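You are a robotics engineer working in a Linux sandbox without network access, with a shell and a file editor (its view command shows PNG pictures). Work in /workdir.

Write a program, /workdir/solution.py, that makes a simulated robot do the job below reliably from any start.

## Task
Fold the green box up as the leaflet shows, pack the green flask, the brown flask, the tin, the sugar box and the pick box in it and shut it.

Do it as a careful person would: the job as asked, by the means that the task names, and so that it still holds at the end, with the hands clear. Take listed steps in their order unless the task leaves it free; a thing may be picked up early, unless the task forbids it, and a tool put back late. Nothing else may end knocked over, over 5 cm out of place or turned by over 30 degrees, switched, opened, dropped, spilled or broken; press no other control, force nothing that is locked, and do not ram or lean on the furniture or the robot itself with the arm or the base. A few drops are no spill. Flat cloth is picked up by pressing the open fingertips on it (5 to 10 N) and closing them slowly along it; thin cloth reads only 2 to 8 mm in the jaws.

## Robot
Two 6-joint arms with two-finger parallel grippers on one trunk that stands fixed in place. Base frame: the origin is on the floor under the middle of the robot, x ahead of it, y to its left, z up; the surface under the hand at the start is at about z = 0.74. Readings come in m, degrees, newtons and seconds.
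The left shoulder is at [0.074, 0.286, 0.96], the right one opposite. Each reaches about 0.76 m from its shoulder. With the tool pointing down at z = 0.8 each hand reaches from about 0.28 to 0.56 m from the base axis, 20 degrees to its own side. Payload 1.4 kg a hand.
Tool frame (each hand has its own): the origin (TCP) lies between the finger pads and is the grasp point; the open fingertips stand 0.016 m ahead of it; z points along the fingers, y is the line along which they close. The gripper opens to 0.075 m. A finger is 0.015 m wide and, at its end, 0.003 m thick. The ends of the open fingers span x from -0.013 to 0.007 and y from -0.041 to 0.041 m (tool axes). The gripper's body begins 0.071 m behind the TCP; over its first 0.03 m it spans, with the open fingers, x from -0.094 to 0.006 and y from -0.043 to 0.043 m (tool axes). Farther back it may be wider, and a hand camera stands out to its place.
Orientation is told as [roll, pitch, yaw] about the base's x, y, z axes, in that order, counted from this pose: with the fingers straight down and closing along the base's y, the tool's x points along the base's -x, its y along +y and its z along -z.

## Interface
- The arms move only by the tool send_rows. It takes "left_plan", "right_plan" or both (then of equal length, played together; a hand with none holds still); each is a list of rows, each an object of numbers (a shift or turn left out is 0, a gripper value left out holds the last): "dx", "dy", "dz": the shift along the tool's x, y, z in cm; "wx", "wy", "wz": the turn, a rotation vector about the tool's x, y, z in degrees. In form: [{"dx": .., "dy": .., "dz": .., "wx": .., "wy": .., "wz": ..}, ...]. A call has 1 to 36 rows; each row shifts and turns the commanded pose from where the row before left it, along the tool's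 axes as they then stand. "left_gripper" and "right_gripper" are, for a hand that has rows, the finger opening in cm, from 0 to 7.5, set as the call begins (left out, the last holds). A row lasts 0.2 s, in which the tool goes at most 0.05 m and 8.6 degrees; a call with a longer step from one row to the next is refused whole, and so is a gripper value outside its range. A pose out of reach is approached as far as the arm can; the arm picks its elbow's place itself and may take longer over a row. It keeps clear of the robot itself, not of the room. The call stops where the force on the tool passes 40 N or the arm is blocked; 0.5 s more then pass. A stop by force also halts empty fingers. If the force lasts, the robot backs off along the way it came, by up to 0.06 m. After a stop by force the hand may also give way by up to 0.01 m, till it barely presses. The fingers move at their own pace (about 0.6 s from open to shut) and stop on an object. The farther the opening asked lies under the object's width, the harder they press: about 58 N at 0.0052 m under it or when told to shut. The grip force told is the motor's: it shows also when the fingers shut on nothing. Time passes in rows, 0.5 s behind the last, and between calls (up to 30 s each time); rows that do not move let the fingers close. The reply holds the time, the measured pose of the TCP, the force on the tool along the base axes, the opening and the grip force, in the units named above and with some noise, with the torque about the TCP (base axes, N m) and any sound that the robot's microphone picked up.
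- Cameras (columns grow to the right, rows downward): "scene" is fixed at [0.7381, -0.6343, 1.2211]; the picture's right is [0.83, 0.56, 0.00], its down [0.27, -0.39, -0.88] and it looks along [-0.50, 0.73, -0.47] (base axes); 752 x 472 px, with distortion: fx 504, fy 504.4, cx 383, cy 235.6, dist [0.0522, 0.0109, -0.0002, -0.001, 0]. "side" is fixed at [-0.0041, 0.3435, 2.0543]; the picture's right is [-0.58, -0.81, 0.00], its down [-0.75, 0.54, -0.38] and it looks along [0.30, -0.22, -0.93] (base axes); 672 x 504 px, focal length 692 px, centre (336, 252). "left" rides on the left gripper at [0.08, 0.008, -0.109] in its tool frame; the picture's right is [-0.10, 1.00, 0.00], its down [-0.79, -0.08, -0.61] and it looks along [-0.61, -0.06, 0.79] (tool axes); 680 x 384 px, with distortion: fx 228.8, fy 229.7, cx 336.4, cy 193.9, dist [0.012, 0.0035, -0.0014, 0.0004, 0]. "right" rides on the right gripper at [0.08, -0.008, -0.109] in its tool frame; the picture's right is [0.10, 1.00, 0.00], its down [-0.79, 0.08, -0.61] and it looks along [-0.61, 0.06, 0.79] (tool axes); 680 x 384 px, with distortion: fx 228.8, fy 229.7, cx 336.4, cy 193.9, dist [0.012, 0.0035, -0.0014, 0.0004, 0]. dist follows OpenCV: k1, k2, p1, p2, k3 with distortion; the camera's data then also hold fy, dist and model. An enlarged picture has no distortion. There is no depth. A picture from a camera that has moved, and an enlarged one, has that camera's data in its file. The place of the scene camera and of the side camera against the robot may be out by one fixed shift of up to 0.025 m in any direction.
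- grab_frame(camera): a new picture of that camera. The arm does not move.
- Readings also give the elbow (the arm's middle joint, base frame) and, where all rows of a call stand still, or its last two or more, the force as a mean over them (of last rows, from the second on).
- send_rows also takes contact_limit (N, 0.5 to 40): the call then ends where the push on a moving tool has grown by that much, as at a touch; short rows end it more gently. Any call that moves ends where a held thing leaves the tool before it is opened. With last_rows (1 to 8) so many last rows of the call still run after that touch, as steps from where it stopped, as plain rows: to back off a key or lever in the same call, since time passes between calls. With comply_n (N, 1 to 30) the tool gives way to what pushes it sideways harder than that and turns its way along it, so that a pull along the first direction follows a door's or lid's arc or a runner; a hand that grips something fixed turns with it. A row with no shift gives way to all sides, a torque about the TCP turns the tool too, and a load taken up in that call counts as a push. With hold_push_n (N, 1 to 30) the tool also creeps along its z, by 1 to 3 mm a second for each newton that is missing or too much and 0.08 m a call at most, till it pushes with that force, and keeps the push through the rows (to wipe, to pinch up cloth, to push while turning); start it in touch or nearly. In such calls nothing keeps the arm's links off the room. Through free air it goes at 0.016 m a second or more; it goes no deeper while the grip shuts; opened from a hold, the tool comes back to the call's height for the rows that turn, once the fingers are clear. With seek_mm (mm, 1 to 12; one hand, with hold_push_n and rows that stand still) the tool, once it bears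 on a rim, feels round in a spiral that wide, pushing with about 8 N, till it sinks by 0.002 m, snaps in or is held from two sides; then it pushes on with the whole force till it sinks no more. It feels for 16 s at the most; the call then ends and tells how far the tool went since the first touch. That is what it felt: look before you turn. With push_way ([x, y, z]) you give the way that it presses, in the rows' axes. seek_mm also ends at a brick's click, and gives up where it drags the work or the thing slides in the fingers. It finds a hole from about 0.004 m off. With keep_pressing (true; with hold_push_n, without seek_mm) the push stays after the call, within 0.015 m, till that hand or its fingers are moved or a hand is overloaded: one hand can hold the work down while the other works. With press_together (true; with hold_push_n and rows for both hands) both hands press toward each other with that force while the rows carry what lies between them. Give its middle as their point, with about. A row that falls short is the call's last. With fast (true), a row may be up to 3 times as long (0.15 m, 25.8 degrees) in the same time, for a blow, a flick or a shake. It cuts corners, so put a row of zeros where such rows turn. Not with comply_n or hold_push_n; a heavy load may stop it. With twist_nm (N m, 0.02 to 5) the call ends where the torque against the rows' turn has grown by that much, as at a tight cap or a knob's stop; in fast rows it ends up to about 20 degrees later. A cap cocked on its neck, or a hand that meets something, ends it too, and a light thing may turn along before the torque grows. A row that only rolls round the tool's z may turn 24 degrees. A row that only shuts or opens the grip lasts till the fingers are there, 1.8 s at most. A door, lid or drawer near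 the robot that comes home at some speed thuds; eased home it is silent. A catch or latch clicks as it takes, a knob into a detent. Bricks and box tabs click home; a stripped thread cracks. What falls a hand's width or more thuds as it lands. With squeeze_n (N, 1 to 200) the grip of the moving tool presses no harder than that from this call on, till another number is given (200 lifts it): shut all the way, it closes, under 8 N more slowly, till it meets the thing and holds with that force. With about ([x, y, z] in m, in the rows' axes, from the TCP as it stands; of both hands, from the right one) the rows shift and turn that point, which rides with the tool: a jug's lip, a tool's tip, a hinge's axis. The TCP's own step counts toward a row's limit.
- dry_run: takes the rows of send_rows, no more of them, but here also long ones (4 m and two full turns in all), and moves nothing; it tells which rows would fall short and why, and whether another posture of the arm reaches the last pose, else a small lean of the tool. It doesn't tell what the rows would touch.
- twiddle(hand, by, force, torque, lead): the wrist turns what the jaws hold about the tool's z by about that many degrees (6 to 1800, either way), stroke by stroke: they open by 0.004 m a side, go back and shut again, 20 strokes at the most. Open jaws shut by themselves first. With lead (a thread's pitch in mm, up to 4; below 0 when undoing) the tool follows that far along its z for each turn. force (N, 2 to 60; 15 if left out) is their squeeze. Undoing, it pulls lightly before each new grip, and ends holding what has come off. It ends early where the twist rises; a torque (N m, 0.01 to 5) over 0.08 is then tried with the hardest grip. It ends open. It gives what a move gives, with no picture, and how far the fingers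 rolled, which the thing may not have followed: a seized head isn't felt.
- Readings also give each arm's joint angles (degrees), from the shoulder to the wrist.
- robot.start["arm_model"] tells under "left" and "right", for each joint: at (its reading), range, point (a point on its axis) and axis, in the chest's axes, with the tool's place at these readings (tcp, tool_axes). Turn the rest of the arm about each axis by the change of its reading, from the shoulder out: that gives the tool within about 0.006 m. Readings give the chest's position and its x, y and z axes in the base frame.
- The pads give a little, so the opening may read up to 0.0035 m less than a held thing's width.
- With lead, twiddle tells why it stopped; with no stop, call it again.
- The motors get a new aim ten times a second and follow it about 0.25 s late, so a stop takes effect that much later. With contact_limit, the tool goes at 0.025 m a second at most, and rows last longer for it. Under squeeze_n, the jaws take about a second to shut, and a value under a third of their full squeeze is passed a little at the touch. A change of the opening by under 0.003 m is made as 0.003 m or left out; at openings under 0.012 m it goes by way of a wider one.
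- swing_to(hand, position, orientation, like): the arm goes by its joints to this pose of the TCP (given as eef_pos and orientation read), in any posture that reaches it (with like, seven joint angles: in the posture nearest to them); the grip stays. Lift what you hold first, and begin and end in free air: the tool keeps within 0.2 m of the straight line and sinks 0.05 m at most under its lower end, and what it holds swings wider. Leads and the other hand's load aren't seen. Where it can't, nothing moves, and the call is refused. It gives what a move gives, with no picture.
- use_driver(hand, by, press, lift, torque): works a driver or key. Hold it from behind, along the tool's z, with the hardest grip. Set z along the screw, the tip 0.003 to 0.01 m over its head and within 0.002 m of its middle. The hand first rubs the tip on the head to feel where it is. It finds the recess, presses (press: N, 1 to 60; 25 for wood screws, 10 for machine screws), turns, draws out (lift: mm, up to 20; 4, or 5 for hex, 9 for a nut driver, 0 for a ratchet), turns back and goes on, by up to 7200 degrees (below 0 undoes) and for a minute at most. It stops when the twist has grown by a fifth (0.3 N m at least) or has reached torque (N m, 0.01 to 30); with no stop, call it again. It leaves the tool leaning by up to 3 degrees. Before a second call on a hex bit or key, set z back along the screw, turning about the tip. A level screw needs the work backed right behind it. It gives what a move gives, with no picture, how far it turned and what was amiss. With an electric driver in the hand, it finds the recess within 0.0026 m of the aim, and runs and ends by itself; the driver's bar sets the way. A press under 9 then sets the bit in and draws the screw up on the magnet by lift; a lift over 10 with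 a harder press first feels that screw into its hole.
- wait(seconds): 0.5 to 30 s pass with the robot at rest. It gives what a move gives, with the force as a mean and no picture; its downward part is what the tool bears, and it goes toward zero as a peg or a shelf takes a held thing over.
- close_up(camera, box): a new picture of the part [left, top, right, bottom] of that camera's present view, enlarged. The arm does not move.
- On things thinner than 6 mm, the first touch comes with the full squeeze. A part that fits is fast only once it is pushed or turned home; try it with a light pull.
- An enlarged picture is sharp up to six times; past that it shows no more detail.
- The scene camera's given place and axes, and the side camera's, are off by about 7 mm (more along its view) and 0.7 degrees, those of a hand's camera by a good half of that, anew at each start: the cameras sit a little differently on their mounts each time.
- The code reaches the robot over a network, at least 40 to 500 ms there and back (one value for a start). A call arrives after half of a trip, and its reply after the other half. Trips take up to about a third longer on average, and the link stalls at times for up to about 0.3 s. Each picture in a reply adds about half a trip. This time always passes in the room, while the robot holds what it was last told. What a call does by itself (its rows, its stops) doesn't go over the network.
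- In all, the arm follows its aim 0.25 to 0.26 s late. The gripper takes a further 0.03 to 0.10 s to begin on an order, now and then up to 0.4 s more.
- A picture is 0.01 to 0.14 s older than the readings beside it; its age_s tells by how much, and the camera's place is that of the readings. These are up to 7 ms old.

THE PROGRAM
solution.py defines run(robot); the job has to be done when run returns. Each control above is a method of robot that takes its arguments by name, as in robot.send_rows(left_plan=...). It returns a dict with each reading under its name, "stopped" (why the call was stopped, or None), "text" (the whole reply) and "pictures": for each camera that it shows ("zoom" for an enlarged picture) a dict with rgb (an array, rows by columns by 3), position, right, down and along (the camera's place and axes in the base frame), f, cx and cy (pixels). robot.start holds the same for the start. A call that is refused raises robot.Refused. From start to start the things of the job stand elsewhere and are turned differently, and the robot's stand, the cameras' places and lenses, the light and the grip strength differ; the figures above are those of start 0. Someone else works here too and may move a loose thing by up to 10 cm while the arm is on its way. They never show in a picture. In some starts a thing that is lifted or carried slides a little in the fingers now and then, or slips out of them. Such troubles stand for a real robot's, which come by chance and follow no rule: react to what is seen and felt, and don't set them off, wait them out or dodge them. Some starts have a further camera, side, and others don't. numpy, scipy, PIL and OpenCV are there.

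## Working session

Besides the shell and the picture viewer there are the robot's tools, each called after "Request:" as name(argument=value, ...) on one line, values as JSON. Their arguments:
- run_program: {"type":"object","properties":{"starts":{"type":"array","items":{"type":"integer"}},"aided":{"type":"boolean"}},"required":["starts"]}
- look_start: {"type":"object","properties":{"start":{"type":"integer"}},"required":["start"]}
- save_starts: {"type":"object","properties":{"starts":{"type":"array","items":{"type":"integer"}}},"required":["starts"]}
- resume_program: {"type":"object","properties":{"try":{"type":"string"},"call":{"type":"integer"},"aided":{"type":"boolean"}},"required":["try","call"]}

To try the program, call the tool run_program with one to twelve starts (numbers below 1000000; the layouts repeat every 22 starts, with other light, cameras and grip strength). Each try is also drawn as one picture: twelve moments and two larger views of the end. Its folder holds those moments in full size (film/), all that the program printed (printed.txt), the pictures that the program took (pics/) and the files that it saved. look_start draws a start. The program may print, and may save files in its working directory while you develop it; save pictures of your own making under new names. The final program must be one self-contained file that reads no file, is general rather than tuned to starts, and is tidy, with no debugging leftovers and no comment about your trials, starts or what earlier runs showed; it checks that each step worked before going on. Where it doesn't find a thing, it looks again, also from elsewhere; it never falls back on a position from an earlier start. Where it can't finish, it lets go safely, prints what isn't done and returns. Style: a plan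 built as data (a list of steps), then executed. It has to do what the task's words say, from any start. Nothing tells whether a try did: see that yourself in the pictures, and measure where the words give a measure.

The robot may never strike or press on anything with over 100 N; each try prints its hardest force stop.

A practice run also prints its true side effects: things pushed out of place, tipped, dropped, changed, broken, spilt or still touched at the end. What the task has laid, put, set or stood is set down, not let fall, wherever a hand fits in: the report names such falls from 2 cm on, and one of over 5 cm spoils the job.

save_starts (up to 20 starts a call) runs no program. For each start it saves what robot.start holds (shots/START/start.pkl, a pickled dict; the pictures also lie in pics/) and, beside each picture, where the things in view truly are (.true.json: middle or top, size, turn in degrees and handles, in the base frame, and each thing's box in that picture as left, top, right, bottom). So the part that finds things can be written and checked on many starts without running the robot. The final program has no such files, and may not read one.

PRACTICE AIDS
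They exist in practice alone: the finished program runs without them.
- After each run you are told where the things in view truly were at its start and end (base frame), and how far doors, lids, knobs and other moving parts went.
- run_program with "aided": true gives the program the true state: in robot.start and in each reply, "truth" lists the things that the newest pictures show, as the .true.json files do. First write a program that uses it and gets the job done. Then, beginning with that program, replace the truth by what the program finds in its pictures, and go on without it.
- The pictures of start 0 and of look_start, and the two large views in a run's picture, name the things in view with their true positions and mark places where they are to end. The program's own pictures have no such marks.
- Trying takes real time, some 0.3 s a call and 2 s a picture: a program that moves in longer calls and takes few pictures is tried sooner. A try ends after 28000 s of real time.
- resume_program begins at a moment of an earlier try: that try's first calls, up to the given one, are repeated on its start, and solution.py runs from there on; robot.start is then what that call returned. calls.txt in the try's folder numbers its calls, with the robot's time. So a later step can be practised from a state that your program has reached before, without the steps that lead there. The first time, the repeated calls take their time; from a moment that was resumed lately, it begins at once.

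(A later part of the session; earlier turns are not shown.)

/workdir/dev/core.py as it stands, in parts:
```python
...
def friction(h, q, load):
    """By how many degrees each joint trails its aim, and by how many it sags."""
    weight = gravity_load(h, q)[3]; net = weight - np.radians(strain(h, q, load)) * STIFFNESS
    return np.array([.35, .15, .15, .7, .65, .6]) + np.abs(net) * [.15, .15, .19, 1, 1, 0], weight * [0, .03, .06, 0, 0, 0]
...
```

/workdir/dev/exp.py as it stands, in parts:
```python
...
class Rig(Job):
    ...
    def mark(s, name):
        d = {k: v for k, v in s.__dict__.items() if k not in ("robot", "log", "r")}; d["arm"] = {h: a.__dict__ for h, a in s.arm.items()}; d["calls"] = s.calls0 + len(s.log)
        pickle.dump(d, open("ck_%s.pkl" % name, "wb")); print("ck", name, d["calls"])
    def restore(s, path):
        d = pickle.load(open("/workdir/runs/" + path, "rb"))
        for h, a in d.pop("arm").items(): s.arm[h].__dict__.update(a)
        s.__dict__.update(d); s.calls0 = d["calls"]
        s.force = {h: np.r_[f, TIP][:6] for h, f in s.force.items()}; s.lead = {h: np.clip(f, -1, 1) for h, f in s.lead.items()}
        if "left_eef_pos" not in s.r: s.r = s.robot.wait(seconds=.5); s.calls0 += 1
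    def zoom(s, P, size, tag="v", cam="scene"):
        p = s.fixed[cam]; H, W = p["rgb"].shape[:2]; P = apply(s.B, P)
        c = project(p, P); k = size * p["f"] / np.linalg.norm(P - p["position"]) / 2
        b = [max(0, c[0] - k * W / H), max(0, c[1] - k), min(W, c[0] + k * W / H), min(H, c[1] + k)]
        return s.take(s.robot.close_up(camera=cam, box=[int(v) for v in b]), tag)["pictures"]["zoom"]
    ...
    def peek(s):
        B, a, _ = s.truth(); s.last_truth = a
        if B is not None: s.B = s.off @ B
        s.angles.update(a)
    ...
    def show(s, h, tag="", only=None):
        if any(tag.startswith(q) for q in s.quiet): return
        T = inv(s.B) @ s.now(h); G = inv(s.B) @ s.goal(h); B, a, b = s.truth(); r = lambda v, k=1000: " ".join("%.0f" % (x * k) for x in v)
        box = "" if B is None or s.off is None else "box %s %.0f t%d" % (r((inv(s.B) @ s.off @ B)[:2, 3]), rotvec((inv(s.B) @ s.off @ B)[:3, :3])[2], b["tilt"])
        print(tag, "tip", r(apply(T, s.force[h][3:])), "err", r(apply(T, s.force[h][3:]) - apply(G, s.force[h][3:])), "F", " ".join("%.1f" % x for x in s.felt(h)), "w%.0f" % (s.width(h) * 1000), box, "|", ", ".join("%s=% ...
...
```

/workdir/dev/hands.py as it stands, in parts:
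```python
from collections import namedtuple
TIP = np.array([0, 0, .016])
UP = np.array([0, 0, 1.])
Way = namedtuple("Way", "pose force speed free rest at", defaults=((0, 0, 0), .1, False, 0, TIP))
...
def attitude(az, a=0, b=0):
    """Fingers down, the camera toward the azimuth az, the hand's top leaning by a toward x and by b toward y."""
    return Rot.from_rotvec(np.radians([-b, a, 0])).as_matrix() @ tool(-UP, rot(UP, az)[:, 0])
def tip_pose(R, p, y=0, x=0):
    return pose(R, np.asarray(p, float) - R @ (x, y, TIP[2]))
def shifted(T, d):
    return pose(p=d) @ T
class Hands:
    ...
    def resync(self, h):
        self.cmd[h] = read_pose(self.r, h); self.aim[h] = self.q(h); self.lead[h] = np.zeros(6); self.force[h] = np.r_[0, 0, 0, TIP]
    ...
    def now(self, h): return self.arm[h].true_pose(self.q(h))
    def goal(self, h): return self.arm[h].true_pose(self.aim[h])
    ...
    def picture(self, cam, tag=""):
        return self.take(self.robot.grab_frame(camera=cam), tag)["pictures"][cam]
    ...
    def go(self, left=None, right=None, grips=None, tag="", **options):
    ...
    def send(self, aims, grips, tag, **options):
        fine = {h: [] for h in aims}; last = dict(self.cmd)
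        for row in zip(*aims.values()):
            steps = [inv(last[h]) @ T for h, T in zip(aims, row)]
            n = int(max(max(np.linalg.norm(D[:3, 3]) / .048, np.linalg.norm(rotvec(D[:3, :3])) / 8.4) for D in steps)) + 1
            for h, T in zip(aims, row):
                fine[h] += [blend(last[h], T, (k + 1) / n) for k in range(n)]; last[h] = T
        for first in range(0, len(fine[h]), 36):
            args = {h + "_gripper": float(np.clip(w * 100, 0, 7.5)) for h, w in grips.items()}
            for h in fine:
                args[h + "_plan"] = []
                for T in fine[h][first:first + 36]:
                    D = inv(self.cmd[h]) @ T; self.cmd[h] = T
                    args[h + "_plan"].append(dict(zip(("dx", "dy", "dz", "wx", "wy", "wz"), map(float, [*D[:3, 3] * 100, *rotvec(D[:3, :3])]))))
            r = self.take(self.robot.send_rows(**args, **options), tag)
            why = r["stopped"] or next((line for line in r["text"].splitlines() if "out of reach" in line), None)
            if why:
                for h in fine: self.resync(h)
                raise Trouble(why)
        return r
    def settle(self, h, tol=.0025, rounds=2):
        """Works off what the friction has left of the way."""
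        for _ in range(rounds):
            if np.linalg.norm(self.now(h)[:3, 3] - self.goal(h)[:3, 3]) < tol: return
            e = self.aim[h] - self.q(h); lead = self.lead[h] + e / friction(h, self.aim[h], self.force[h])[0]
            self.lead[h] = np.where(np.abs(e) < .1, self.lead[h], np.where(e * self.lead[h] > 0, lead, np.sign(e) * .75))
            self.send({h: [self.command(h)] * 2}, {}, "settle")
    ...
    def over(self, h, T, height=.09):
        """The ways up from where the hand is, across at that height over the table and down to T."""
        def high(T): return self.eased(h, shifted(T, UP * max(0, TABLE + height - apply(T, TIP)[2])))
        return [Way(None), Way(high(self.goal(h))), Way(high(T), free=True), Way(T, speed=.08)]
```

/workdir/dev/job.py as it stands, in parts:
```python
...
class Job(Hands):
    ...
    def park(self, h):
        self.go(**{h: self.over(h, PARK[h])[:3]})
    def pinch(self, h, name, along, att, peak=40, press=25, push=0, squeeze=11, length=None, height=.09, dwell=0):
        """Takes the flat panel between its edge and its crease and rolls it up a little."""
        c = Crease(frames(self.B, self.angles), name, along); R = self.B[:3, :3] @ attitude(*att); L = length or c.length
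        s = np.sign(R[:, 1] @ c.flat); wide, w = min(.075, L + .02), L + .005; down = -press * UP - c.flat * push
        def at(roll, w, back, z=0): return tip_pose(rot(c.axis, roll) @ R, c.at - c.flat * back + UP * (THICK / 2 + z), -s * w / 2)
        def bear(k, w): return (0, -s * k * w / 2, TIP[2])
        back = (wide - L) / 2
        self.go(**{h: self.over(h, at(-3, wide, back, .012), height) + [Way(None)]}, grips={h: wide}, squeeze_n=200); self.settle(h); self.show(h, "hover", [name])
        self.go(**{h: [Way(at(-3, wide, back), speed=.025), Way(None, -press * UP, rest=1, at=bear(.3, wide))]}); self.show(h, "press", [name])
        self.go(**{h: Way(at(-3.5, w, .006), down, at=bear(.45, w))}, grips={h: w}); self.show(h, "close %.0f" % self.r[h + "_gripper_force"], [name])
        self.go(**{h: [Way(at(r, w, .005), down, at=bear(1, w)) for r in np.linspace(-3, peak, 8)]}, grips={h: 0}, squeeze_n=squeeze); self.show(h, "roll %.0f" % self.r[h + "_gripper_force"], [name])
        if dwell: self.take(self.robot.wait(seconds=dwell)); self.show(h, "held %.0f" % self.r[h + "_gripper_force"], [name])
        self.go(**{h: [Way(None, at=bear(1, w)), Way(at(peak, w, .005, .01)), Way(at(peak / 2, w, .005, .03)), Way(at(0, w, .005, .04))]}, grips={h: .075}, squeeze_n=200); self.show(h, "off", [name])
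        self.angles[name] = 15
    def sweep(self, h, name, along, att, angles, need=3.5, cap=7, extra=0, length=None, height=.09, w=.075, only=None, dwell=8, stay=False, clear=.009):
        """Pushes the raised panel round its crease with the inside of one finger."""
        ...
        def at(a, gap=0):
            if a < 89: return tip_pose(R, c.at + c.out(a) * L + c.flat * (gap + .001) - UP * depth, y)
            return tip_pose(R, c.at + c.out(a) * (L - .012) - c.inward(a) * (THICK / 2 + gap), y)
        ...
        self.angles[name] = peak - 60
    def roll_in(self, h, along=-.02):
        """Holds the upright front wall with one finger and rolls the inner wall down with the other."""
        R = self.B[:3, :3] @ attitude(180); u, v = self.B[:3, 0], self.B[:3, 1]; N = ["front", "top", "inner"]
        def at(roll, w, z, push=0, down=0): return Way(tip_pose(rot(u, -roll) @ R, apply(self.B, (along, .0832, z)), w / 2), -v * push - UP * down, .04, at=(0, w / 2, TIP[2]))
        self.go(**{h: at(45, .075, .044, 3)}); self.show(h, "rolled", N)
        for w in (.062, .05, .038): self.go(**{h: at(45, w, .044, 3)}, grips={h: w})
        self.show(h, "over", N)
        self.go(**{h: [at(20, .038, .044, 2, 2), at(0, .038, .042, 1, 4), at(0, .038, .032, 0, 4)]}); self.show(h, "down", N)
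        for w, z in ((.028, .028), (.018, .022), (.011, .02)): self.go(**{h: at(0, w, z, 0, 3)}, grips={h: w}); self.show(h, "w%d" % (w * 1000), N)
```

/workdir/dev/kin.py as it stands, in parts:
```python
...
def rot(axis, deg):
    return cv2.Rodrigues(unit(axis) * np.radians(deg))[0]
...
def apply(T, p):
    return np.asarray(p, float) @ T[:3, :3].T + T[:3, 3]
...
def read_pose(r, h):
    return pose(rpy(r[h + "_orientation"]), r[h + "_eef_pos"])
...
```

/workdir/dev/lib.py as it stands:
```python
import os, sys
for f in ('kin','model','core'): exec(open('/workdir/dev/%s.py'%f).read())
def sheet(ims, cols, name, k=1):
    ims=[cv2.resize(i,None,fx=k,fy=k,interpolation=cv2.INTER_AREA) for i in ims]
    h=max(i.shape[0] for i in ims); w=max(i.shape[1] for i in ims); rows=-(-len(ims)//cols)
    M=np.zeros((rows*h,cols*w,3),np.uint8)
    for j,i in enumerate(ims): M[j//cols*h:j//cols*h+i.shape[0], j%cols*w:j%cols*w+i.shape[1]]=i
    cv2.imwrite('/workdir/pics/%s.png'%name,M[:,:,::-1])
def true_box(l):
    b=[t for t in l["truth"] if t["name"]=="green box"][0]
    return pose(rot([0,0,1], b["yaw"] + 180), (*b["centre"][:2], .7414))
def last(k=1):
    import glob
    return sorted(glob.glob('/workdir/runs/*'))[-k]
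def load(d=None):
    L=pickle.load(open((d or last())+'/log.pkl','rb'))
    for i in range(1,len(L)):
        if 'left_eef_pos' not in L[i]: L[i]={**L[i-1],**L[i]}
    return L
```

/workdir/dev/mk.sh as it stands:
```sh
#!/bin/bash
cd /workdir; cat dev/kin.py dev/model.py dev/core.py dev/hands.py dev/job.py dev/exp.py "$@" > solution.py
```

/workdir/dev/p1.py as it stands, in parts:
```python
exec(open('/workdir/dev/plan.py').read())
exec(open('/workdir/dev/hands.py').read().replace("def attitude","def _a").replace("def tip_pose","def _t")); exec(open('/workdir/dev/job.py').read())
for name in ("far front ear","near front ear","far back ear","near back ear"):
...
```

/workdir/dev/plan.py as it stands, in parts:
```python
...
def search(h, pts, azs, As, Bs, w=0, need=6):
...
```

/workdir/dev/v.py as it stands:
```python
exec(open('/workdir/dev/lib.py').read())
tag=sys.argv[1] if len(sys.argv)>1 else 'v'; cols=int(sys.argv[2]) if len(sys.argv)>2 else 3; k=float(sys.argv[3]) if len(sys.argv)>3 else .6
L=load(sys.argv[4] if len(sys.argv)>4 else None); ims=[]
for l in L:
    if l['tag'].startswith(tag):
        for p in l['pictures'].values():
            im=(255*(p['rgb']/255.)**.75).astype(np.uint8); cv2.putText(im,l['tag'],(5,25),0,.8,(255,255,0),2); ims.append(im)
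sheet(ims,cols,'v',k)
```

Request:
resume_program(try="020_start0", call=31, aided=true)

```text
start 0: the program ran to its end; ended at 151 s after 39 calls; force stops 0; side effects: none; picture: runs/032_start0/film.png
truly, at the start (base frame, m): green box middle [0.371, 0.251, 0.741], turned -179.0 degrees; green flask middle [0.387, -0.256, 0.758], turned -86.0 degrees; green box inside top [0.371, 0.249, 0.743], turned -179.0 degrees; brown flask middle [0.311, -0.262, 0.758], turned -86.0 degrees; tin middle [0.519, -0.201, 0.757], turned -86.0 degrees; sugar box middle [0.526, -0.291, 0.758], turned -86.0 degrees; pick box middle [0.456, -0.251, 0.757], turned -86.0 degrees; green box right lid wing middle [0.251, 0.035, 0.741], turned to 0.0 degrees (shut 90.0, open 0.0); green box lid middle [0.373, 0.04, 0.741], turned to 0.0 degrees (shut 90.0, open 0.0); green box right back ear middle [0.239, 0.142, 0.741], turned to 0.0 degrees (shut 90.0, open 0.0); green box back wall middle [0.372, 0.143, 0.741], turned to -0.0 degrees (shut 90.0, open 0.0); green box lid flap middle [0.374, -0.059, 0.741], turned to 0.0 degrees (shut 90.0, open 0.0); kit goods board middle [0.418, -0.254, 0.744], turned -86.0 degrees; green box right side middle [0.238, 0.25, 0.741], turned to 0.0 degrees (shut 90.0, open 0.0); green box left lid wing middle [0.496, 0.038, 0.741], turned to 0.0 degrees (shut 90.0, open 0.0); green box left back ear middle [0.505, 0.145, 0.741], turned to 0.0 degrees (shut 90.0, open 0.0)
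truly, at the end (base frame, m): green box middle [0.385, 0.361, 0.742], turned -179.0 degrees; green flask middle [0.387, -0.256, 0.758], turned -86.0 degrees; green box inside top [0.385, 0.359, 0.743], turned -179.0 degrees; brown flask middle [0.311, -0.262, 0.758], turned -86.0 degrees; tin middle [0.519, -0.201, 0.757], turned -86.0 degrees; sugar box middle [0.526, -0.291, 0.758], turned -86.0 degrees; pick box middle [0.456, -0.251, 0.757], turned -86.0 degrees; green box right side middle [0.252, 0.359, 0.742], turned to 0.0 degrees (shut 90.0, open 0.0); green box right back ear middle [0.253, 0.252, 0.742], turned to 0.0 degrees (shut 90.0, open 0.0); green box right front ear middle [0.251, 0.467, 0.742], turned to 0.0 degrees (shut 90.0, open 0.0); green box back wall middle [0.386, 0.252, 0.742], turned to -0.0 degrees (shut 90.0, open 0.0); green box front wall middle [0.384, 0.469, 0.742], turned to -0.1 degrees (shut 90.0, open 0.0); green box right lid wing middle [0.265, 0.145, 0.742], turned to 1.0 degrees (shut 90.0, open 0.0); green box wall top middle [0.384, 0.499, 0.742], turned to 6.0 degrees (shut 90.0, open 0.0); green box inner wall middle [0.384, 0.528, 0.747], turned to 3.7 degrees (shut 90.0, open 0.0); green box lid middle [0.387, 0.149, 0.741], turned to 0.0 degrees (shut 90.0, open 0.0)
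truly, parts that move: green box right lid wing turns from 90 (shut) to 0 (open) degrees: 0 at the start, 0 to 1 on the way, 1 at the end; green box lid turns from 90 (shut) to 0 (open) degrees: 0 at the start, 0 to 0 on the way, 0 at the end; green box right back ear turns from 90 (shut) to 0 (open) degrees: 0 at the start, 0 to 0 on the way, 0 at the end; green box back wall turns from 90 (shut) to 0 (open) degrees: -0 at the start, -0.1 to -0 on the way, -0 at the end; green box lid flap turns from 90 (shut) to 0 (open) degrees: 0 at the start, 0 to 17.3 on the way, 17.3 at the end; green box right side turns from 90 (shut) to 0 (open) degrees: 0 at the start, 0 to 0 on the way, 0 at the end; green box left lid wing turns from 90 (shut) to 0 (open) degrees: 0 at the start, 0 to 14.3 on the way, 14.3 at the end; green box left back ear turns from 90 (shut) to 0 (open) degrees: 0 at the start, 0 to 0 on the way, 0 at the end
close 13 tip 109 -209 -4 err -1 1 -5 F -0.3 0.2 -24.1 w52 box 1 -0 0 t0 | far wing=1
roll 0 tip 84 -208 -11 err -13 2 -12 F -1.6 1.1 -22.1 w31 box 0 1 0 t0 | far wing=14
off tip 131 -213 42 err 10 -3 1 F -2.0 1.1 3.4 w75 box -9 4 -1 t0 | far wing=14
close 15 tip -23 154 -2 err 2 2 -2 F 0.0 -0.0 -23.9 w58 box 0 3 0 t0 | inner=-0
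roll 12 tip -24 137 -1 err 1 -0 -3 F 0.5 -2.0 -24.5 w52 box 0 3 0 t0 | inner=20
off tip -23 171 42 err 2 7 1 F -0.1 -1.1 0.3 w75 box -2 -6 1 t0 | inner=4
close 17 tip -1 -295 -3 err -1 0 -3 F 1.2 -0.8 -24.5 w52 box -0 -3 0 t0 | flap=0
roll 0 tip -1 -275 -8 err -1 8 -10 F -0.6 -0.2 -22.8 w25 box -0 -4 0 t0 | flap=17
off tip 2 -314 41 err 2 -7 -0 F -0.2 1.4 2.5 w75 box -1 1 -1 t0 | flap=17
close 6 tip -116 -214 -0 err -6 1 -1 F 1.4 0.6 -26.8 w51 box -2 0 0 t0 | near wing=0
left hand out of reach, approached as far as the arm can: row 2 (row 2: the arm would meet the robot's body; short by 0.004 m and 1.0 degrees)
stopped in row 2 (left hand): the arm was blocked (hand on something outside); the commanded pose is now the measured one
left hand out of reach, approached as far as the arm can: row 5 (row 5: the arm would meet the robot's body; short by 0.019 m and 5.0 degrees)
FAILED Trouble("left hand out of reach, approached as far as the arm can: row 1 (row 1: the arm would meet the robot's body; short by 0.008 m and 2.0 degrees)") [('run', 564), ('park', 463), ('go', 374)]
```

```bash
cd /workdir
cat > dev/e4.py <<'E'
@guarded
def run(g):
    g.restore("029_start0/ck_ears.pkl")
    g.quiet = ("hover", "slid", "press")
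    N = ["front", "top", "inner"]
    g.pinch("left", "top", -.025, (180, 0, 0), length=.0572, push=2, squeeze=10.5); g.picture("side"); g.peek(); g.show("left", "pinched", N)
    g.angles["inner"] += g.angles["top"]; g.angles["top"] = 0; assert g.angles["inner"] > 6
    g.sweep("left", "inner", -.025, (180, 0, 0), (60, 100, 140), length=.0502, height=.03, only=N); g.park("left"); g.picture("side"); g.peek(); g.show("left", "swept", N)
    g.mark("inner"); g.zoom((0, .1, .02), .25)
    g.pinch("left", "front", -.025, (180, 0, 0), length=.0612, push=2, squeeze=10.5); g.picture("side"); g.peek(); g.show("left", "pinched", N)
    g.mark("front0"); assert g.angles["front"] > 5
    g.sweep("left", "front", -.02, (180, 0, 0), (45, 70, 92), length=.058, height=.03, only=N + ["far", "far front ear"], stay=True, clear=.015)
    g.mark("front"); g.zoom((0, .08, .03), .2)
E
bash dev/mk.sh dev/e4.py; python3 dev/mock.py runs/029_start0
```

```text
mock calls 28 rows 152 cpu 1 | last: ['ck front 143']
```

Request:
resume_program(try="029_start0", call=110, aided=true)

```text
start 0: the program ran to its end; ended at 331 s after 26 calls; force stops 0; side effects: kit box lid is still touched; picture: runs/033_start0/film.png
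truly, at the start (base frame, m): green box middle [0.371, 0.251, 0.741], turned -179.0 degrees; green flask middle [0.387, -0.256, 0.758], turned -86.0 degrees; green box inside top [0.371, 0.249, 0.743], turned -179.0 degrees; brown flask middle [0.311, -0.262, 0.758], turned -86.0 degrees; tin middle [0.519, -0.201, 0.757], turned -86.0 degrees; sugar box middle [0.526, -0.291, 0.758], turned -86.0 degrees; pick box middle [0.456, -0.251, 0.757], turned -86.0 degrees; green box right lid wing middle [0.251, 0.035, 0.741], turned to 0.0 degrees (shut 90.0, open 0.0); green box lid middle [0.373, 0.04, 0.741], turned to 0.0 degrees (shut 90.0, open 0.0); green box right back ear middle [0.239, 0.142, 0.741], turned to 0.0 degrees (shut 90.0, open 0.0); green box back wall middle [0.372, 0.143, 0.741], turned to -0.0 degrees (shut 90.0, open 0.0); green box lid flap middle [0.374, -0.059, 0.741], turned to 0.0 degrees (shut 90.0, open 0.0); kit goods board middle [0.418, -0.254, 0.744], turned -86.0 degrees; green box right side middle [0.238, 0.25, 0.741], turned to 0.0 degrees (shut 90.0, open 0.0); green box left lid wing middle [0.496, 0.038, 0.741], turned to 0.0 degrees (shut 90.0, open 0.0); green box left back ear middle [0.505, 0.145, 0.741], turned to 0.0 degrees (shut 90.0, open 0.0)
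truly, at the end (base frame, m): green box middle [0.41, 0.357, 0.742], turned -180.0 degrees; green flask middle [0.387, -0.256, 0.758], turned -86.0 degrees; green box inside top [0.41, 0.355, 0.743], turned -180.0 degrees; brown flask middle [0.311, -0.262, 0.758], turned -86.0 degrees; tin middle [0.519, -0.201, 0.757], turned -86.0 degrees; sugar box middle [0.526, -0.291, 0.758], turned -86.0 degrees; pick box middle [0.456, -0.251, 0.757], turned -86.0 degrees; green box lid flap middle [0.41, 0.047, 0.742], turned to 0.1 degrees (shut 90.0, open 0.0); green box lid middle [0.41, 0.146, 0.741], turned to 0.0 degrees (shut 90.0, open 0.0); green box inner wall middle [0.41, 0.513, 0.766], turned to 2.7 degrees (shut 90.0, open 0.0); green box front wall middle [0.41, 0.465, 0.742], turned to 0.0 degrees (shut 90.0, open 0.0); green box wall top middle [0.41, 0.494, 0.744], turned to 47.1 degrees (shut 90.0, open 0.0); green box right front ear middle [0.328, 0.44, 0.772], turned to 80.5 degrees (shut 90.0, open 0.0); green box right lid wing middle [0.287, 0.142, 0.742], turned to 0.1 degrees (shut 90.0, open 0.0); green box left front ear middle [0.492, 0.441, 0.772], turned to 78.7 degrees (shut 90.0, open 0.0); green box right side middle [0.3, 0.357, 0.768], turned to 82.4 degrees (shut 90.0, open 0.0)
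truly, parts that move: green box right lid wing turns from 90 (shut) to 0 (open) degrees: 0 at the start, 0 to 0.1 on the way, 0.1 at the end; green box lid turns from 90 (shut) to 0 (open) degrees: 0 at the start, 0 to 1.3 on the way, 0 at the end; green box right back ear turns from 90 (shut) to 0 (open) degrees: 0 at the start, 0 to 79.5 on the way, 79.5 at the end; green box back wall turns from 90 (shut) to 0 (open) degrees: -0 at the start, -0.3 to -0 on the way, -0 at the end; green box lid flap turns from 90 (shut) to 0 (open) degrees: 0 at the start, 0 to 0.1 on the way, 0.1 at the end; green box right side turns from 90 (shut) to 0 (open) degrees: 0 at the start, 0 to 82.4 on the way, 82.4 at the end; green box left lid wing turns from 90 (shut) to 0 (open) degrees: 0 at the start, 0 to 0.1 on the way, 0.1 at the end; green box left back ear turns from 90 (shut) to 0 (open) degrees: 0 at the start, 0 to 79.3 on the way, 79.3 at the end
close 10 tip -25 144 -3 err 0 -2 -4 F 0.8 -1.2 -24.9 w64 box 0 0 0 t0 | top=0
roll 6 tip -24 128 -3 err 1 -2 -5 F 0.4 -3.9 -23.9 w55 box 0 0 0 t0 | top=29
off tip -24 164 43 err 1 3 1 F -0.3 -0.9 0.7 w75 box 0 0 0 t0 | top=8
pinched tip -24 164 43 err 1 3 1 F -0.3 -0.9 0.7 w75 box 0 0 0 t0 | front=-0, inner=-0, top=8
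sweep 60 tip -28 174 43 err -3 6 6 F 0.7 -5.0 -1.1 w75 box 0 0 0 t0 | front=8, inner=11, top=25
sweep 100 tip -26 145 48 err -1 9 11 F 0.5 -4.3 -4.4 w75 box 0 0 0 t0 | front=3, inner=14, top=64
sweep 140 tip -26 115 31 err -1 1 6 F 0.1 -3.1 -5.6 w75 box 0 0 0 t0 | front=-0, inner=13, top=112
dwelt tip -26 110 27 err -1 -4 2 F -0.2 -2.5 -3.6 w75 box 0 0 0 t0 | front=-0, inner=10, top=125
free tip -22 120 81 err 3 -1 3 F -0.4 0.2 -0.8 w75 box 0 0 0 t0 | front=1, inner=3, top=72
swept tip -98 97 180 err 2 -1 2 F -0.4 0.1 -1.3 w75 box 0 0 0 t0 | inner=3
ck inner 127
close 12 tip -19 131 -0 err 6 37 -1 F 1.6 -5.3 -24.5 w68 box 4 -7 -1 t0 | front=-0
roll 9 tip -14 96 5 err 11 19 4 F 0.2 -7.6 -22.5 w62 box 4 -7 -1 t0 | front=-0
off tip -25 112 43 err 0 2 2 F -0.2 -0.6 -0.0 w75 box 4 -7 -1 t0 | front=0
pinched tip -30 119 43 err 0 2 2 F -0.2 -0.6 -0.0 w75 box 0 0 0 t0 | front=0, inner=3, top=47
ck front0 136
FAILED AssertionError() [('run', 567)]
```

```bash
cd /workdir && python3 - <<'E'
s=open('/workdir/dev/job.py').read()
s=s.replace("length=None, height=.09, dwell=0):","length=None, height=.09, dwell=0, slide=0):")
s=s.replace("""        self.go(**{h: self.over(h, at(-3, wide, back, .012), height) + [Way(None)]}, grips={h: wide}, squeeze_n=200); self.settle(h); self.show(h, "hover", [name])
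""","""        self.go(**{h: self.over(h, at(-3, wide, back - slide, .012), height) + [Way(None)]}, grips={h: wide}, squeeze_n=200); self.settle(h); self.show(h, "hover", [name])
        if slide: self.go(**{h: Way(at(-3, wide, back, .006), -c.flat * 2, .05)}); self.show(h, "slid", [name])
""")
open('/workdir/dev/job.py','w').write(s)
E
cat > dev/e4.py <<'E'
@guarded
def run(g):
    g.restore("033_start0/ck_inner.pkl"); g.angles["top"] = 72
    g.quiet = ("hover", "press")
    N = ["front", "top", "inner"]
    g.pinch("left", "front", -.025, (180, 0, 0), length=.058, push=2, squeeze=11, slide=.032); g.picture("side"); g.peek(); g.show("left", "pinched", N)
    g.mark("front0"); assert g.angles["front"] > 5
    g.sweep("left", "front", -.02, (180, 0, 0), (45, 70, 92), length=.056, height=.03, only=N + ["far", "far front ear"], stay=True, clear=.015)
    g.mark("front"); g.zoom((0, .08, .03), .2)
    g.roll_in("left"); g.zoom((0, .08, .03), .2)
    g.go(grips={"left": 0}, squeeze_n=25); g.show("left", "squeezed", N); g.mark("squeezed")
    g.go([Way(None), Way(shifted(g.goal("left"), .08 * UP))], grips={"left": .03}, squeeze_n=200); g.show("left", "open"); g.park("left"); g.picture("side"); g.show("left"); g.zoom((0, .08, .03), .2); g.picture("left", "v")
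E
bash dev/mk.sh dev/e4.py; python3 dev/mock.py runs/033_start0
```

```text
mock calls 25 rows 126 cpu 1 | last: [' tip -25 113 43 err 75 15 -136 F -11.1 -7.6 31.0 w30  | ']
```

Request:
resume_program(try="033_start0", call=127, aided=true)

```text
start 0: the program ran to its end; ended at 350 s after 21 calls; force stops 0; side effects: kit box front is still touched; kit box inner is still touched; kit box lid is still touched; picture: runs/034_start0/film.png
truly, at the start (base frame, m): green box middle [0.371, 0.251, 0.741], turned -179.0 degrees; green flask middle [0.387, -0.256, 0.758], turned -86.0 degrees; green box inside top [0.371, 0.249, 0.743], turned -179.0 degrees; brown flask middle [0.311, -0.262, 0.758], turned -86.0 degrees; tin middle [0.519, -0.201, 0.757], turned -86.0 degrees; sugar box middle [0.526, -0.291, 0.758], turned -86.0 degrees; pick box middle [0.456, -0.251, 0.757], turned -86.0 degrees; green box right lid wing middle [0.251, 0.035, 0.741], turned to 0.0 degrees (shut 90.0, open 0.0); green box lid middle [0.373, 0.04, 0.741], turned to 0.0 degrees (shut 90.0, open 0.0); green box right back ear middle [0.239, 0.142, 0.741], turned to 0.0 degrees (shut 90.0, open 0.0); green box back wall middle [0.372, 0.143, 0.741], turned to -0.0 degrees (shut 90.0, open 0.0); green box lid flap middle [0.374, -0.059, 0.741], turned to 0.0 degrees (shut 90.0, open 0.0); kit goods board middle [0.418, -0.254, 0.744], turned -86.0 degrees; green box right side middle [0.238, 0.25, 0.741], turned to 0.0 degrees (shut 90.0, open 0.0); green box left lid wing middle [0.496, 0.038, 0.741], turned to 0.0 degrees (shut 90.0, open 0.0); green box left back ear middle [0.505, 0.145, 0.741], turned to 0.0 degrees (shut 90.0, open 0.0)
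truly, at the end (base frame, m): green box middle [0.406, 0.364, 0.742], turned -179.0 degrees; green flask middle [0.387, -0.256, 0.758], turned -86.0 degrees; green box inside top [0.406, 0.363, 0.743], turned -179.0 degrees; brown flask middle [0.311, -0.262, 0.758], turned -86.0 degrees; tin middle [0.519, -0.201, 0.757], turned -86.0 degrees; sugar box middle [0.526, -0.291, 0.758], turned -86.0 degrees; pick box middle [0.456, -0.251, 0.757], turned -86.0 degrees; green box wall top middle [0.405, 0.443, 0.794], turned to 92.9 degrees (shut 90.0, open 0.0); green box inner wall middle [0.405, 0.431, 0.77], turned to 68.0 degrees (shut 90.0, open 0.0); green box front wall middle [0.405, 0.446, 0.768], turned to 89.3 degrees (shut 90.0, open 0.0); green box lid flap middle [0.41, 0.055, 0.742], turned to 0.1 degrees (shut 90.0, open 0.0); green box lid middle [0.409, 0.153, 0.741], turned to -0.0 degrees (shut 90.0, open 0.0); green box right front ear middle [0.328, 0.442, 0.768], turned to 89.6 degrees (shut 90.0, open 0.0); green box left front ear middle [0.482, 0.444, 0.768], turned to 89.6 degrees (shut 90.0, open 0.0); green box right lid wing middle [0.287, 0.148, 0.742], turned to 0.1 degrees (shut 90.0, open 0.0); green box right side middle [0.299, 0.363, 0.768], turned to 89.5 degrees (shut 90.0, open 0.0)
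truly, parts that move: green box right lid wing turns from 90 (shut) to 0 (open) degrees: 0 at the start, 0 to 0.1 on the way, 0.1 at the end; green box lid turns from 90 (shut) to 0 (open) degrees: 0 at the start, 0 to 0.2 on the way, -0 at the end; green box right back ear turns from 90 (shut) to 0 (open) degrees: 0 at the start, 0 to 79.5 on the way, 79.5 at the end; green box back wall turns from 90 (shut) to 0 (open) degrees: -0 at the start, -0.3 to -0 on the way, -0 at the end; green box lid flap turns from 90 (shut) to 0 (open) degrees: 0 at the start, 0 to 0.1 on the way, 0.1 at the end; green box right side turns from 90 (shut) to 0 (open) degrees: 0 at the start, 0 to 91.4 on the way, 89.5 at the end; green box left lid wing turns from 90 (shut) to 0 (open) degrees: 0 at the start, 0 to 0.1 on the way, 0.1 at the end; green box left back ear turns from 90 (shut) to 0 (open) degrees: 0 at the start, 0 to 79.3 on the way, 79.3 at the end
slid tip -27 100 7 err -2 -11 2 F -0.0 -0.2 0.2 w75 box 0 0 0 t0 | front=1
close 7 tip -23 90 -2 err 2 -3 -2 F 0.2 -1.1 -24.6 w64 box 0 0 0 t0 | front=1
roll 17 tip -22 76 -4 err 3 -1 -5 F 0.1 -3.3 -22.6 w50 box 0 0 0 t0 | front=44
off tip -24 110 43 err 1 2 1 F -0.2 -0.6 -0.8 w75 box 0 0 0 t0 | front=19
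pinched tip -24 110 43 err 1 2 1 F -0.2 -0.6 -0.8 w75 box 0 0 0 t0 | front=19, inner=3, top=73
ck front0 134
sweep 45 tip -23 122 29 err -3 -1 2 F 0.4 -4.4 -0.3 w75 box 0 0 0 t1 | far front ear=79, front=37, inner=3, top=73
sweep 70 tip -23 109 46 err -3 7 6 F 0.8 -4.7 -1.4 w75 box 0 0 0 t3 | far front ear=80, front=54, inner=3, top=73
sweep 92 tip -23 85 50 err -3 3 6 F 0.5 -3.6 -3.6 w75 box 0 0 0 t2 | far front ear=99, front=85, inner=3, top=65
ck front 140
rolled tip -23 84 44 err -3 1 -0 F 1.2 -2.5 0.8 w75 box 0 0 0 t0 | front=87, inner=2, top=63
over tip -24 80 49 err -4 -3 5 F 0.9 -2.2 0.1 w38 box 0 0 0 t2 | front=91, inner=2, top=60
down tip -22 86 57 err -2 3 25 F 1.4 1.6 -15.6 w38 box 0 0 0 t0 | front=92, inner=21, top=64
w28 tip -23 83 46 err -3 0 18 F 0.9 1.1 -11.9 w30 box 0 0 0 t0 | front=91, inner=24, top=86
FAILED Trouble('stopped in row 1 (left hand): the held thing left the tool; the commanded pose is now the measured one') [('run', 567), ('roll_in', 518), ('go', 374)]
```

```bash
cd /workdir && python3 - <<'E'
s=open('/workdir/dev/hands.py').read()
s=s.replace("""            if why:
                for h in fine: self.resync(h)""","""            if why and "left the tool" in why:
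                done = first + int(re.search(r"row (\\d+)", why).group(1)) - 1
                for h in fine: self.cmd[h] = read_pose(r, h)
                return self.send({h: fine[h][done:] for h in fine}, grips, tag, **options)
            if why:
                for h in fine: self.resync(h)""")
s=s.replace("from collections import namedtuple","import re\nfrom collections import namedtuple")
open('/workdir/dev/hands.py','w').write(s)
E
python3 dev/v.py v 1 1.0; cat runs/034_start0/calls.txt | tail -5 | cut -c1-200
```

```text
144 343.8 s send_rows
145 344.6 s send_rows
146 347.2 s send_rows
147 348.1 s send_rows
148 349.9 s send_rows
```

Request:
resume_program(try="034_start0", call=140, aided=true)

```text
start 0: the program ran to its end; ended at 342 s after 1 calls; force stops 1, the hardest at 44 N; side effects: kit box is still touched; kit box lid is still touched; kit box front is still touched; kit box inner is still touched; picture: runs/035_start0/film.png
truly, at the start (base frame, m): green box middle [0.371, 0.251, 0.741], turned -179.0 degrees; green flask middle [0.387, -0.256, 0.758], turned -86.0 degrees; green box inside top [0.371, 0.249, 0.743], turned -179.0 degrees; brown flask middle [0.311, -0.262, 0.758], turned -86.0 degrees; tin middle [0.519, -0.201, 0.757], turned -86.0 degrees; sugar box middle [0.526, -0.291, 0.758], turned -86.0 degrees; pick box middle [0.456, -0.251, 0.757], turned -86.0 degrees; green box right lid wing middle [0.251, 0.035, 0.741], turned to 0.0 degrees (shut 90.0, open 0.0); green box lid middle [0.373, 0.04, 0.741], turned to 0.0 degrees (shut 90.0, open 0.0); green box right back ear middle [0.239, 0.142, 0.741], turned to 0.0 degrees (shut 90.0, open 0.0); green box back wall middle [0.372, 0.143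, 0.741], turned to -0.0 degrees (shut 90.0, open 0.0); green box lid flap middle [0.374, -0.059, 0.741], turned to 0.0 degrees (shut 90.0, open 0.0); kit goods board middle [0.418, -0.254, 0.744], turned -86.0 degrees; green box right side middle [0.238, 0.25, 0.741], turned to 0.0 degrees (shut 90.0, open 0.0); green box left lid wing middle [0.496, 0.038, 0.741], turned to 0.0 degrees (shut 90.0, open 0.0); green box left back ear middle [0.505, 0.145, 0.741], turned to 0.0 degrees (shut 90.0, open 0.0)
truly, at the end (base frame, m): green box middle [0.418, 0.361, 0.742], turned 178.0 degrees; green flask middle [0.387, -0.256, 0.758], turned -86.0 degrees; green box inside top [0.418, 0.36, 0.743], turned 178.0 degrees; brown flask middle [0.311, -0.262, 0.758], turned -86.0 degrees; tin middle [0.519, -0.201, 0.757], turned -86.0 degrees; sugar box middle [0.526, -0.291, 0.758], turned -86.0 degrees; pick box middle [0.456, -0.251, 0.757], turned -86.0 degrees; green box front wall middle [0.42, 0.443, 0.768], turned to 89.8 degrees (shut 90.0, open 0.0); green box left front ear middle [0.503, 0.428, 0.772], turned to 107.8 degrees (shut 90.0, open 0.0); green box lid flap middle [0.409, 0.052, 0.742], turned to 0.1 degrees (shut 90.0, open 0.0); green box wall top middle [0.42, 0.44, 0.796], turned to 68.9 degrees (shut 90.0, open 0.0); green box inner wall middle [0.419, 0.412, 0.805], turned to 4.3 degrees (shut 90.0, open 0.0); green box lid middle [0.412, 0.15, 0.741], turned to -0.0 degrees (shut 90.0, open 0.0); green box left side middle [0.528, 0.358, 0.768], turned to 81.0 degrees (shut 90.0, open 0.0); green box right lid wing middle [0.289, 0.15, 0.742], turned to 0.1 degrees (shut 90.0, open 0.0); green box right front ear middle [0.338, 0.434, 0.772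], turned to 104.3 degrees (shut 90.0, open 0.0)
truly, parts that move: green box right lid wing turns from 90 (shut) to 0 (open) degrees: 0 at the start, 0 to 0.1 on the way, 0.1 at the end; green box lid turns from 90 (shut) to 0 (open) degrees: 0 at the start, 0 to 0 on the way, -0 at the end; green box right back ear turns from 90 (shut) to 0 (open) degrees: 0 at the start, 0 to 79.5 on the way, 79.5 at the end; green box back wall turns from 90 (shut) to 0 (open) degrees: -0 at the start, -0 to -0 on the way, -0 at the end; green box lid flap turns from 90 (shut) to 0 (open) degrees: 0 at the start, 0 to 0.1 on the way, 0.1 at the end; green box right side turns from 90 (shut) to 0 (open) degrees: 0 at the start, 0 to 82.4 on the way, 79.9 at the end; green box left lid wing turns from 90 (shut) to 0 (open) degrees: 0 at the start, 0 to 0.1 on the way, 0.1 at the end; green box left back ear turns from 90 (shut) to 0 (open) degrees: 0 at the start, 0 to 0 on the way, 0 at the end
FAILED Trouble('stopped in row 14 (left hand): the force on the tool passed its limit at 44 N (the readings are from after the stop); the commanded pose is now the measured one') [('run', 563), ('pinch', 471), ('go', 374)]
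```

```bash
cd /workdir && cat > dev/e4.py <<'E'
@guarded
def run(g):
    g.restore("034_start0/ck_front.pkl")
    N = ["front", "top", "inner"]
    g.zoom((0, .08, .03), .2)
    g.roll_in("left"); g.zoom((0, .08, .03), .2)
    g.go(grips={"left": 0}, squeeze_n=25); g.show("left", "squeezed", N); g.mark("squeezed")
    g.go([Way(None), Way(shifted(g.goal("left"), .08 * UP))], grips={"left": .03}, squeeze_n=200); g.show("left", "open"); g.park("left"); g.picture("side"); g.show("left"); g.mark("tray"); g.zoom((0, .08, .03), .2); g.picture("left", "v")
E
bash dev/mk.sh dev/e4.py; python3 dev/mock.py runs/034_start0
```

```text
mock calls 11 rows 37 cpu 0 | last: ['ck tray 154']
```

Request:
resume_program(try="034_start0", call=140, aided=true)

```text
start 0: the program ran to its end; ended at 359 s after 17 calls; force stops 0; side effects: kit box lid is still touched; picture: runs/036_start0/film.png
truly, at the start (base frame, m): green box middle [0.371, 0.251, 0.741], turned -179.0 degrees; green flask middle [0.387, -0.256, 0.758], turned -86.0 degrees; green box inside top [0.371, 0.249, 0.743], turned -179.0 degrees; brown flask middle [0.311, -0.262, 0.758], turned -86.0 degrees; tin middle [0.519, -0.201, 0.757], turned -86.0 degrees; sugar box middle [0.526, -0.291, 0.758], turned -86.0 degrees; pick box middle [0.456, -0.251, 0.757], turned -86.0 degrees; green box right lid wing middle [0.251, 0.035, 0.741], turned to 0.0 degrees (shut 90.0, open 0.0); green box lid middle [0.373, 0.04, 0.741], turned to 0.0 degrees (shut 90.0, open 0.0); green box right back ear middle [0.239, 0.142, 0.741], turned to 0.0 degrees (shut 90.0, open 0.0); green box back wall middle [0.372, 0.143, 0.741], turned to -0.0 degrees (shut 90.0, open 0.0); green box lid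 flap middle [0.374, -0.059, 0.741], turned to 0.0 degrees (shut 90.0, open 0.0); kit goods board middle [0.418, -0.254, 0.744], turned -86.0 degrees; green box right side middle [0.238, 0.25, 0.741], turned to 0.0 degrees (shut 90.0, open 0.0); green box left lid wing middle [0.496, 0.038, 0.741], turned to 0.0 degrees (shut 90.0, open 0.0); green box left back ear middle [0.505, 0.145, 0.741], turned to 0.0 degrees (shut 90.0, open 0.0)
truly, at the end (base frame, m): green box middle [0.406, 0.366, 0.742], turned -179.0 degrees; green flask middle [0.387, -0.256, 0.758], turned -86.0 degrees; green box inside top [0.406, 0.364, 0.743], turned -179.0 degrees; brown flask middle [0.311, -0.262, 0.758], turned -86.0 degrees; tin middle [0.519, -0.201, 0.757], turned -86.0 degrees; sugar box middle [0.526, -0.291, 0.758], turned -86.0 degrees; pick box middle [0.456, -0.251, 0.757], turned -86.0 degrees; green box lid flap middle [0.411, 0.056, 0.742], turned to 0.1 degrees (shut 90.0, open 0.0); green box lid middle [0.409, 0.154, 0.741], turned to 0.1 degrees (shut 90.0, open 0.0); green box right lid wing middle [0.287, 0.149, 0.742], turned to 0.1 degrees (shut 90.0, open 0.0); green box left lid wing middle [0.532, 0.153, 0.742], turned to 0.1 degrees (shut 90.0, open 0.0); green box back wall middle [0.408, 0.257, 0.742], turned to -0.1 degrees (shut 90.0, open 0.0); green box right front ear middle [0.324, 0.447, 0.771], turned to 81.6 degrees (shut 90.0, open 0.0); green box inner wall middle [0.405, 0.452, 0.799], turned to 31.0 degrees (shut 90.0, open 0.0); green box wall top middle [0.404, 0.478, 0.786], turned to 73.3 degrees (shut 90.0, open 0.0); green box right back ear middle [0.326, 0.281, 0.772], turned to 79.5 degrees (shut 90.0, open 0.0)
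truly, parts that move: green box right lid wing turns from 90 (shut) to 0 (open) degrees: 0 at the start, 0 to 0.1 on the way, 0.1 at the end; green box lid turns from 90 (shut) to 0 (open) degrees: 0 at the start, 0 to 0.1 on the way, 0.1 at the end; green box right back ear turns from 90 (shut) to 0 (open) degrees: 0 at the start, 0 to 79.5 on the way, 79.5 at the end; green box back wall turns from 90 (shut) to 0 (open) degrees: -0 at the start, -0.1 to -0 on the way, -0.1 at the end; green box lid flap turns from 90 (shut) to 0 (open) degrees: 0 at the start, 0 to 0.1 on the way, 0.1 at the end; green box right side turns from 90 (shut) to 0 (open) degrees: 0 at the start, 0 to 91.5 on the way, 82.8 at the end; green box left lid wing turns from 90 (shut) to 0 (open) degrees: 0 at the start, 0 to 0.1 on the way, 0.1 at the end; green box left back ear turns from 90 (shut) to 0 (open) degrees: 0 at the start, 0 to 0 on the way, 0 at the end
rolled tip -23 84 43 err -3 1 -1 F 1.2 -2.5 0.8 w75 box 0 0 0 t0 | front=87, inner=2, top=63
over tip -23 80 49 err -3 -3 5 F 0.7 -2.4 -0.3 w38 box 0 0 0 t2 | front=90, inner=2, top=60
down tip -23 85 57 err -3 2 25 F 1.4 1.5 -15.2 w38 box 0 0 0 t0 | front=92, inner=22, top=63
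w28 tip -23 84 45 err -3 1 17 F 0.9 1.0 -11.4 w30 box 0 0 0 t0 | front=91, inner=25, top=86
w18 tip -23 86 41 err -3 3 19 F 1.0 0.8 -13.6 w17 box 0 0 0 t0 | front=90, inner=44, top=99
w11 tip -23 85 41 err -3 2 21 F 1.0 0.9 -14.1 w13 box 0 0 0 t0 | front=90, inner=60, top=98
squeezed tip -23 85 41 err -3 2 21 F 1.0 0.9 -14.1 w13 box 0 0 0 t0 | front=90, inner=60, top=98
ck squeezed 152
open tip -15 80 99 err 5 2 -1 F -0.7 -0.3 0.6 w30 box 0 2 0 t0 | far front ear=81, front=52, inner=31, near=83, near front ear=82, top=73
 tip -98 101 178 err 2 3 -0 F -0.2 -0.4 0.2 w30 box 0 2 0 t0 | inner=31, near back ear=80, near front ear=82, top=73
ck tray 155
```

```bash
cd /workdir && python3 - <<'E'
s=open('/workdir/dev/job.py').read()
i=s.index("    def roll_in")
s=s[:i]+'''    def roll_in(self, h, along=-.02):
        """Holds the upright front wall with one finger and rolls the inner wall down with the other."""
        R = self.B[:3, :3] @ attitude(180); u, v = self.B[:3, 0], self.B[:3, 1]; N = ["front", "top", "inner", "far", "far front ear"]
        def at(roll, w, z, push=0, down=0, k=1): return Way(tip_pose(rot(u, -roll) @ R, apply(self.B, (along, .0832, z)), w / 2), -v * push - UP * down, .04, at=(0, k * w / 2, TIP[2]))
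        self.go(**{h: at(45, .075, .044, 3)}); self.show(h, "rolled", N)
        for w in (.061, .047): self.go(**{h: at(45, w, .044, 3)}, grips={h: w})
        self.show(h, "over", N)
        self.go(**{h: [at(20, .047, .044, 2, 3, -1), at(0, .047, .04, 1, 6, -1)]}); self.show(h, "down", N)
        for w, z in ((.047, .035), (.038, .027), (.028, .019), (.018, .016)):
            for down in (5, 10, 15):
                self.go(**{h: at(0, w, z, 0, down, -1)}, grips={h: w}); self.show(h, "w%d" % (w * 1000), N)
                if (self.now(h) - self.goal(h))[2, 3] < .005: break
'''
open('/workdir/dev/job.py','w').write(s)
E
bash dev/mk.sh dev/e4.py; python3 dev/mock.py runs/034_start0
```

```text
mock calls 11 rows 37 cpu 0 | last: ['ck tray 154']
```

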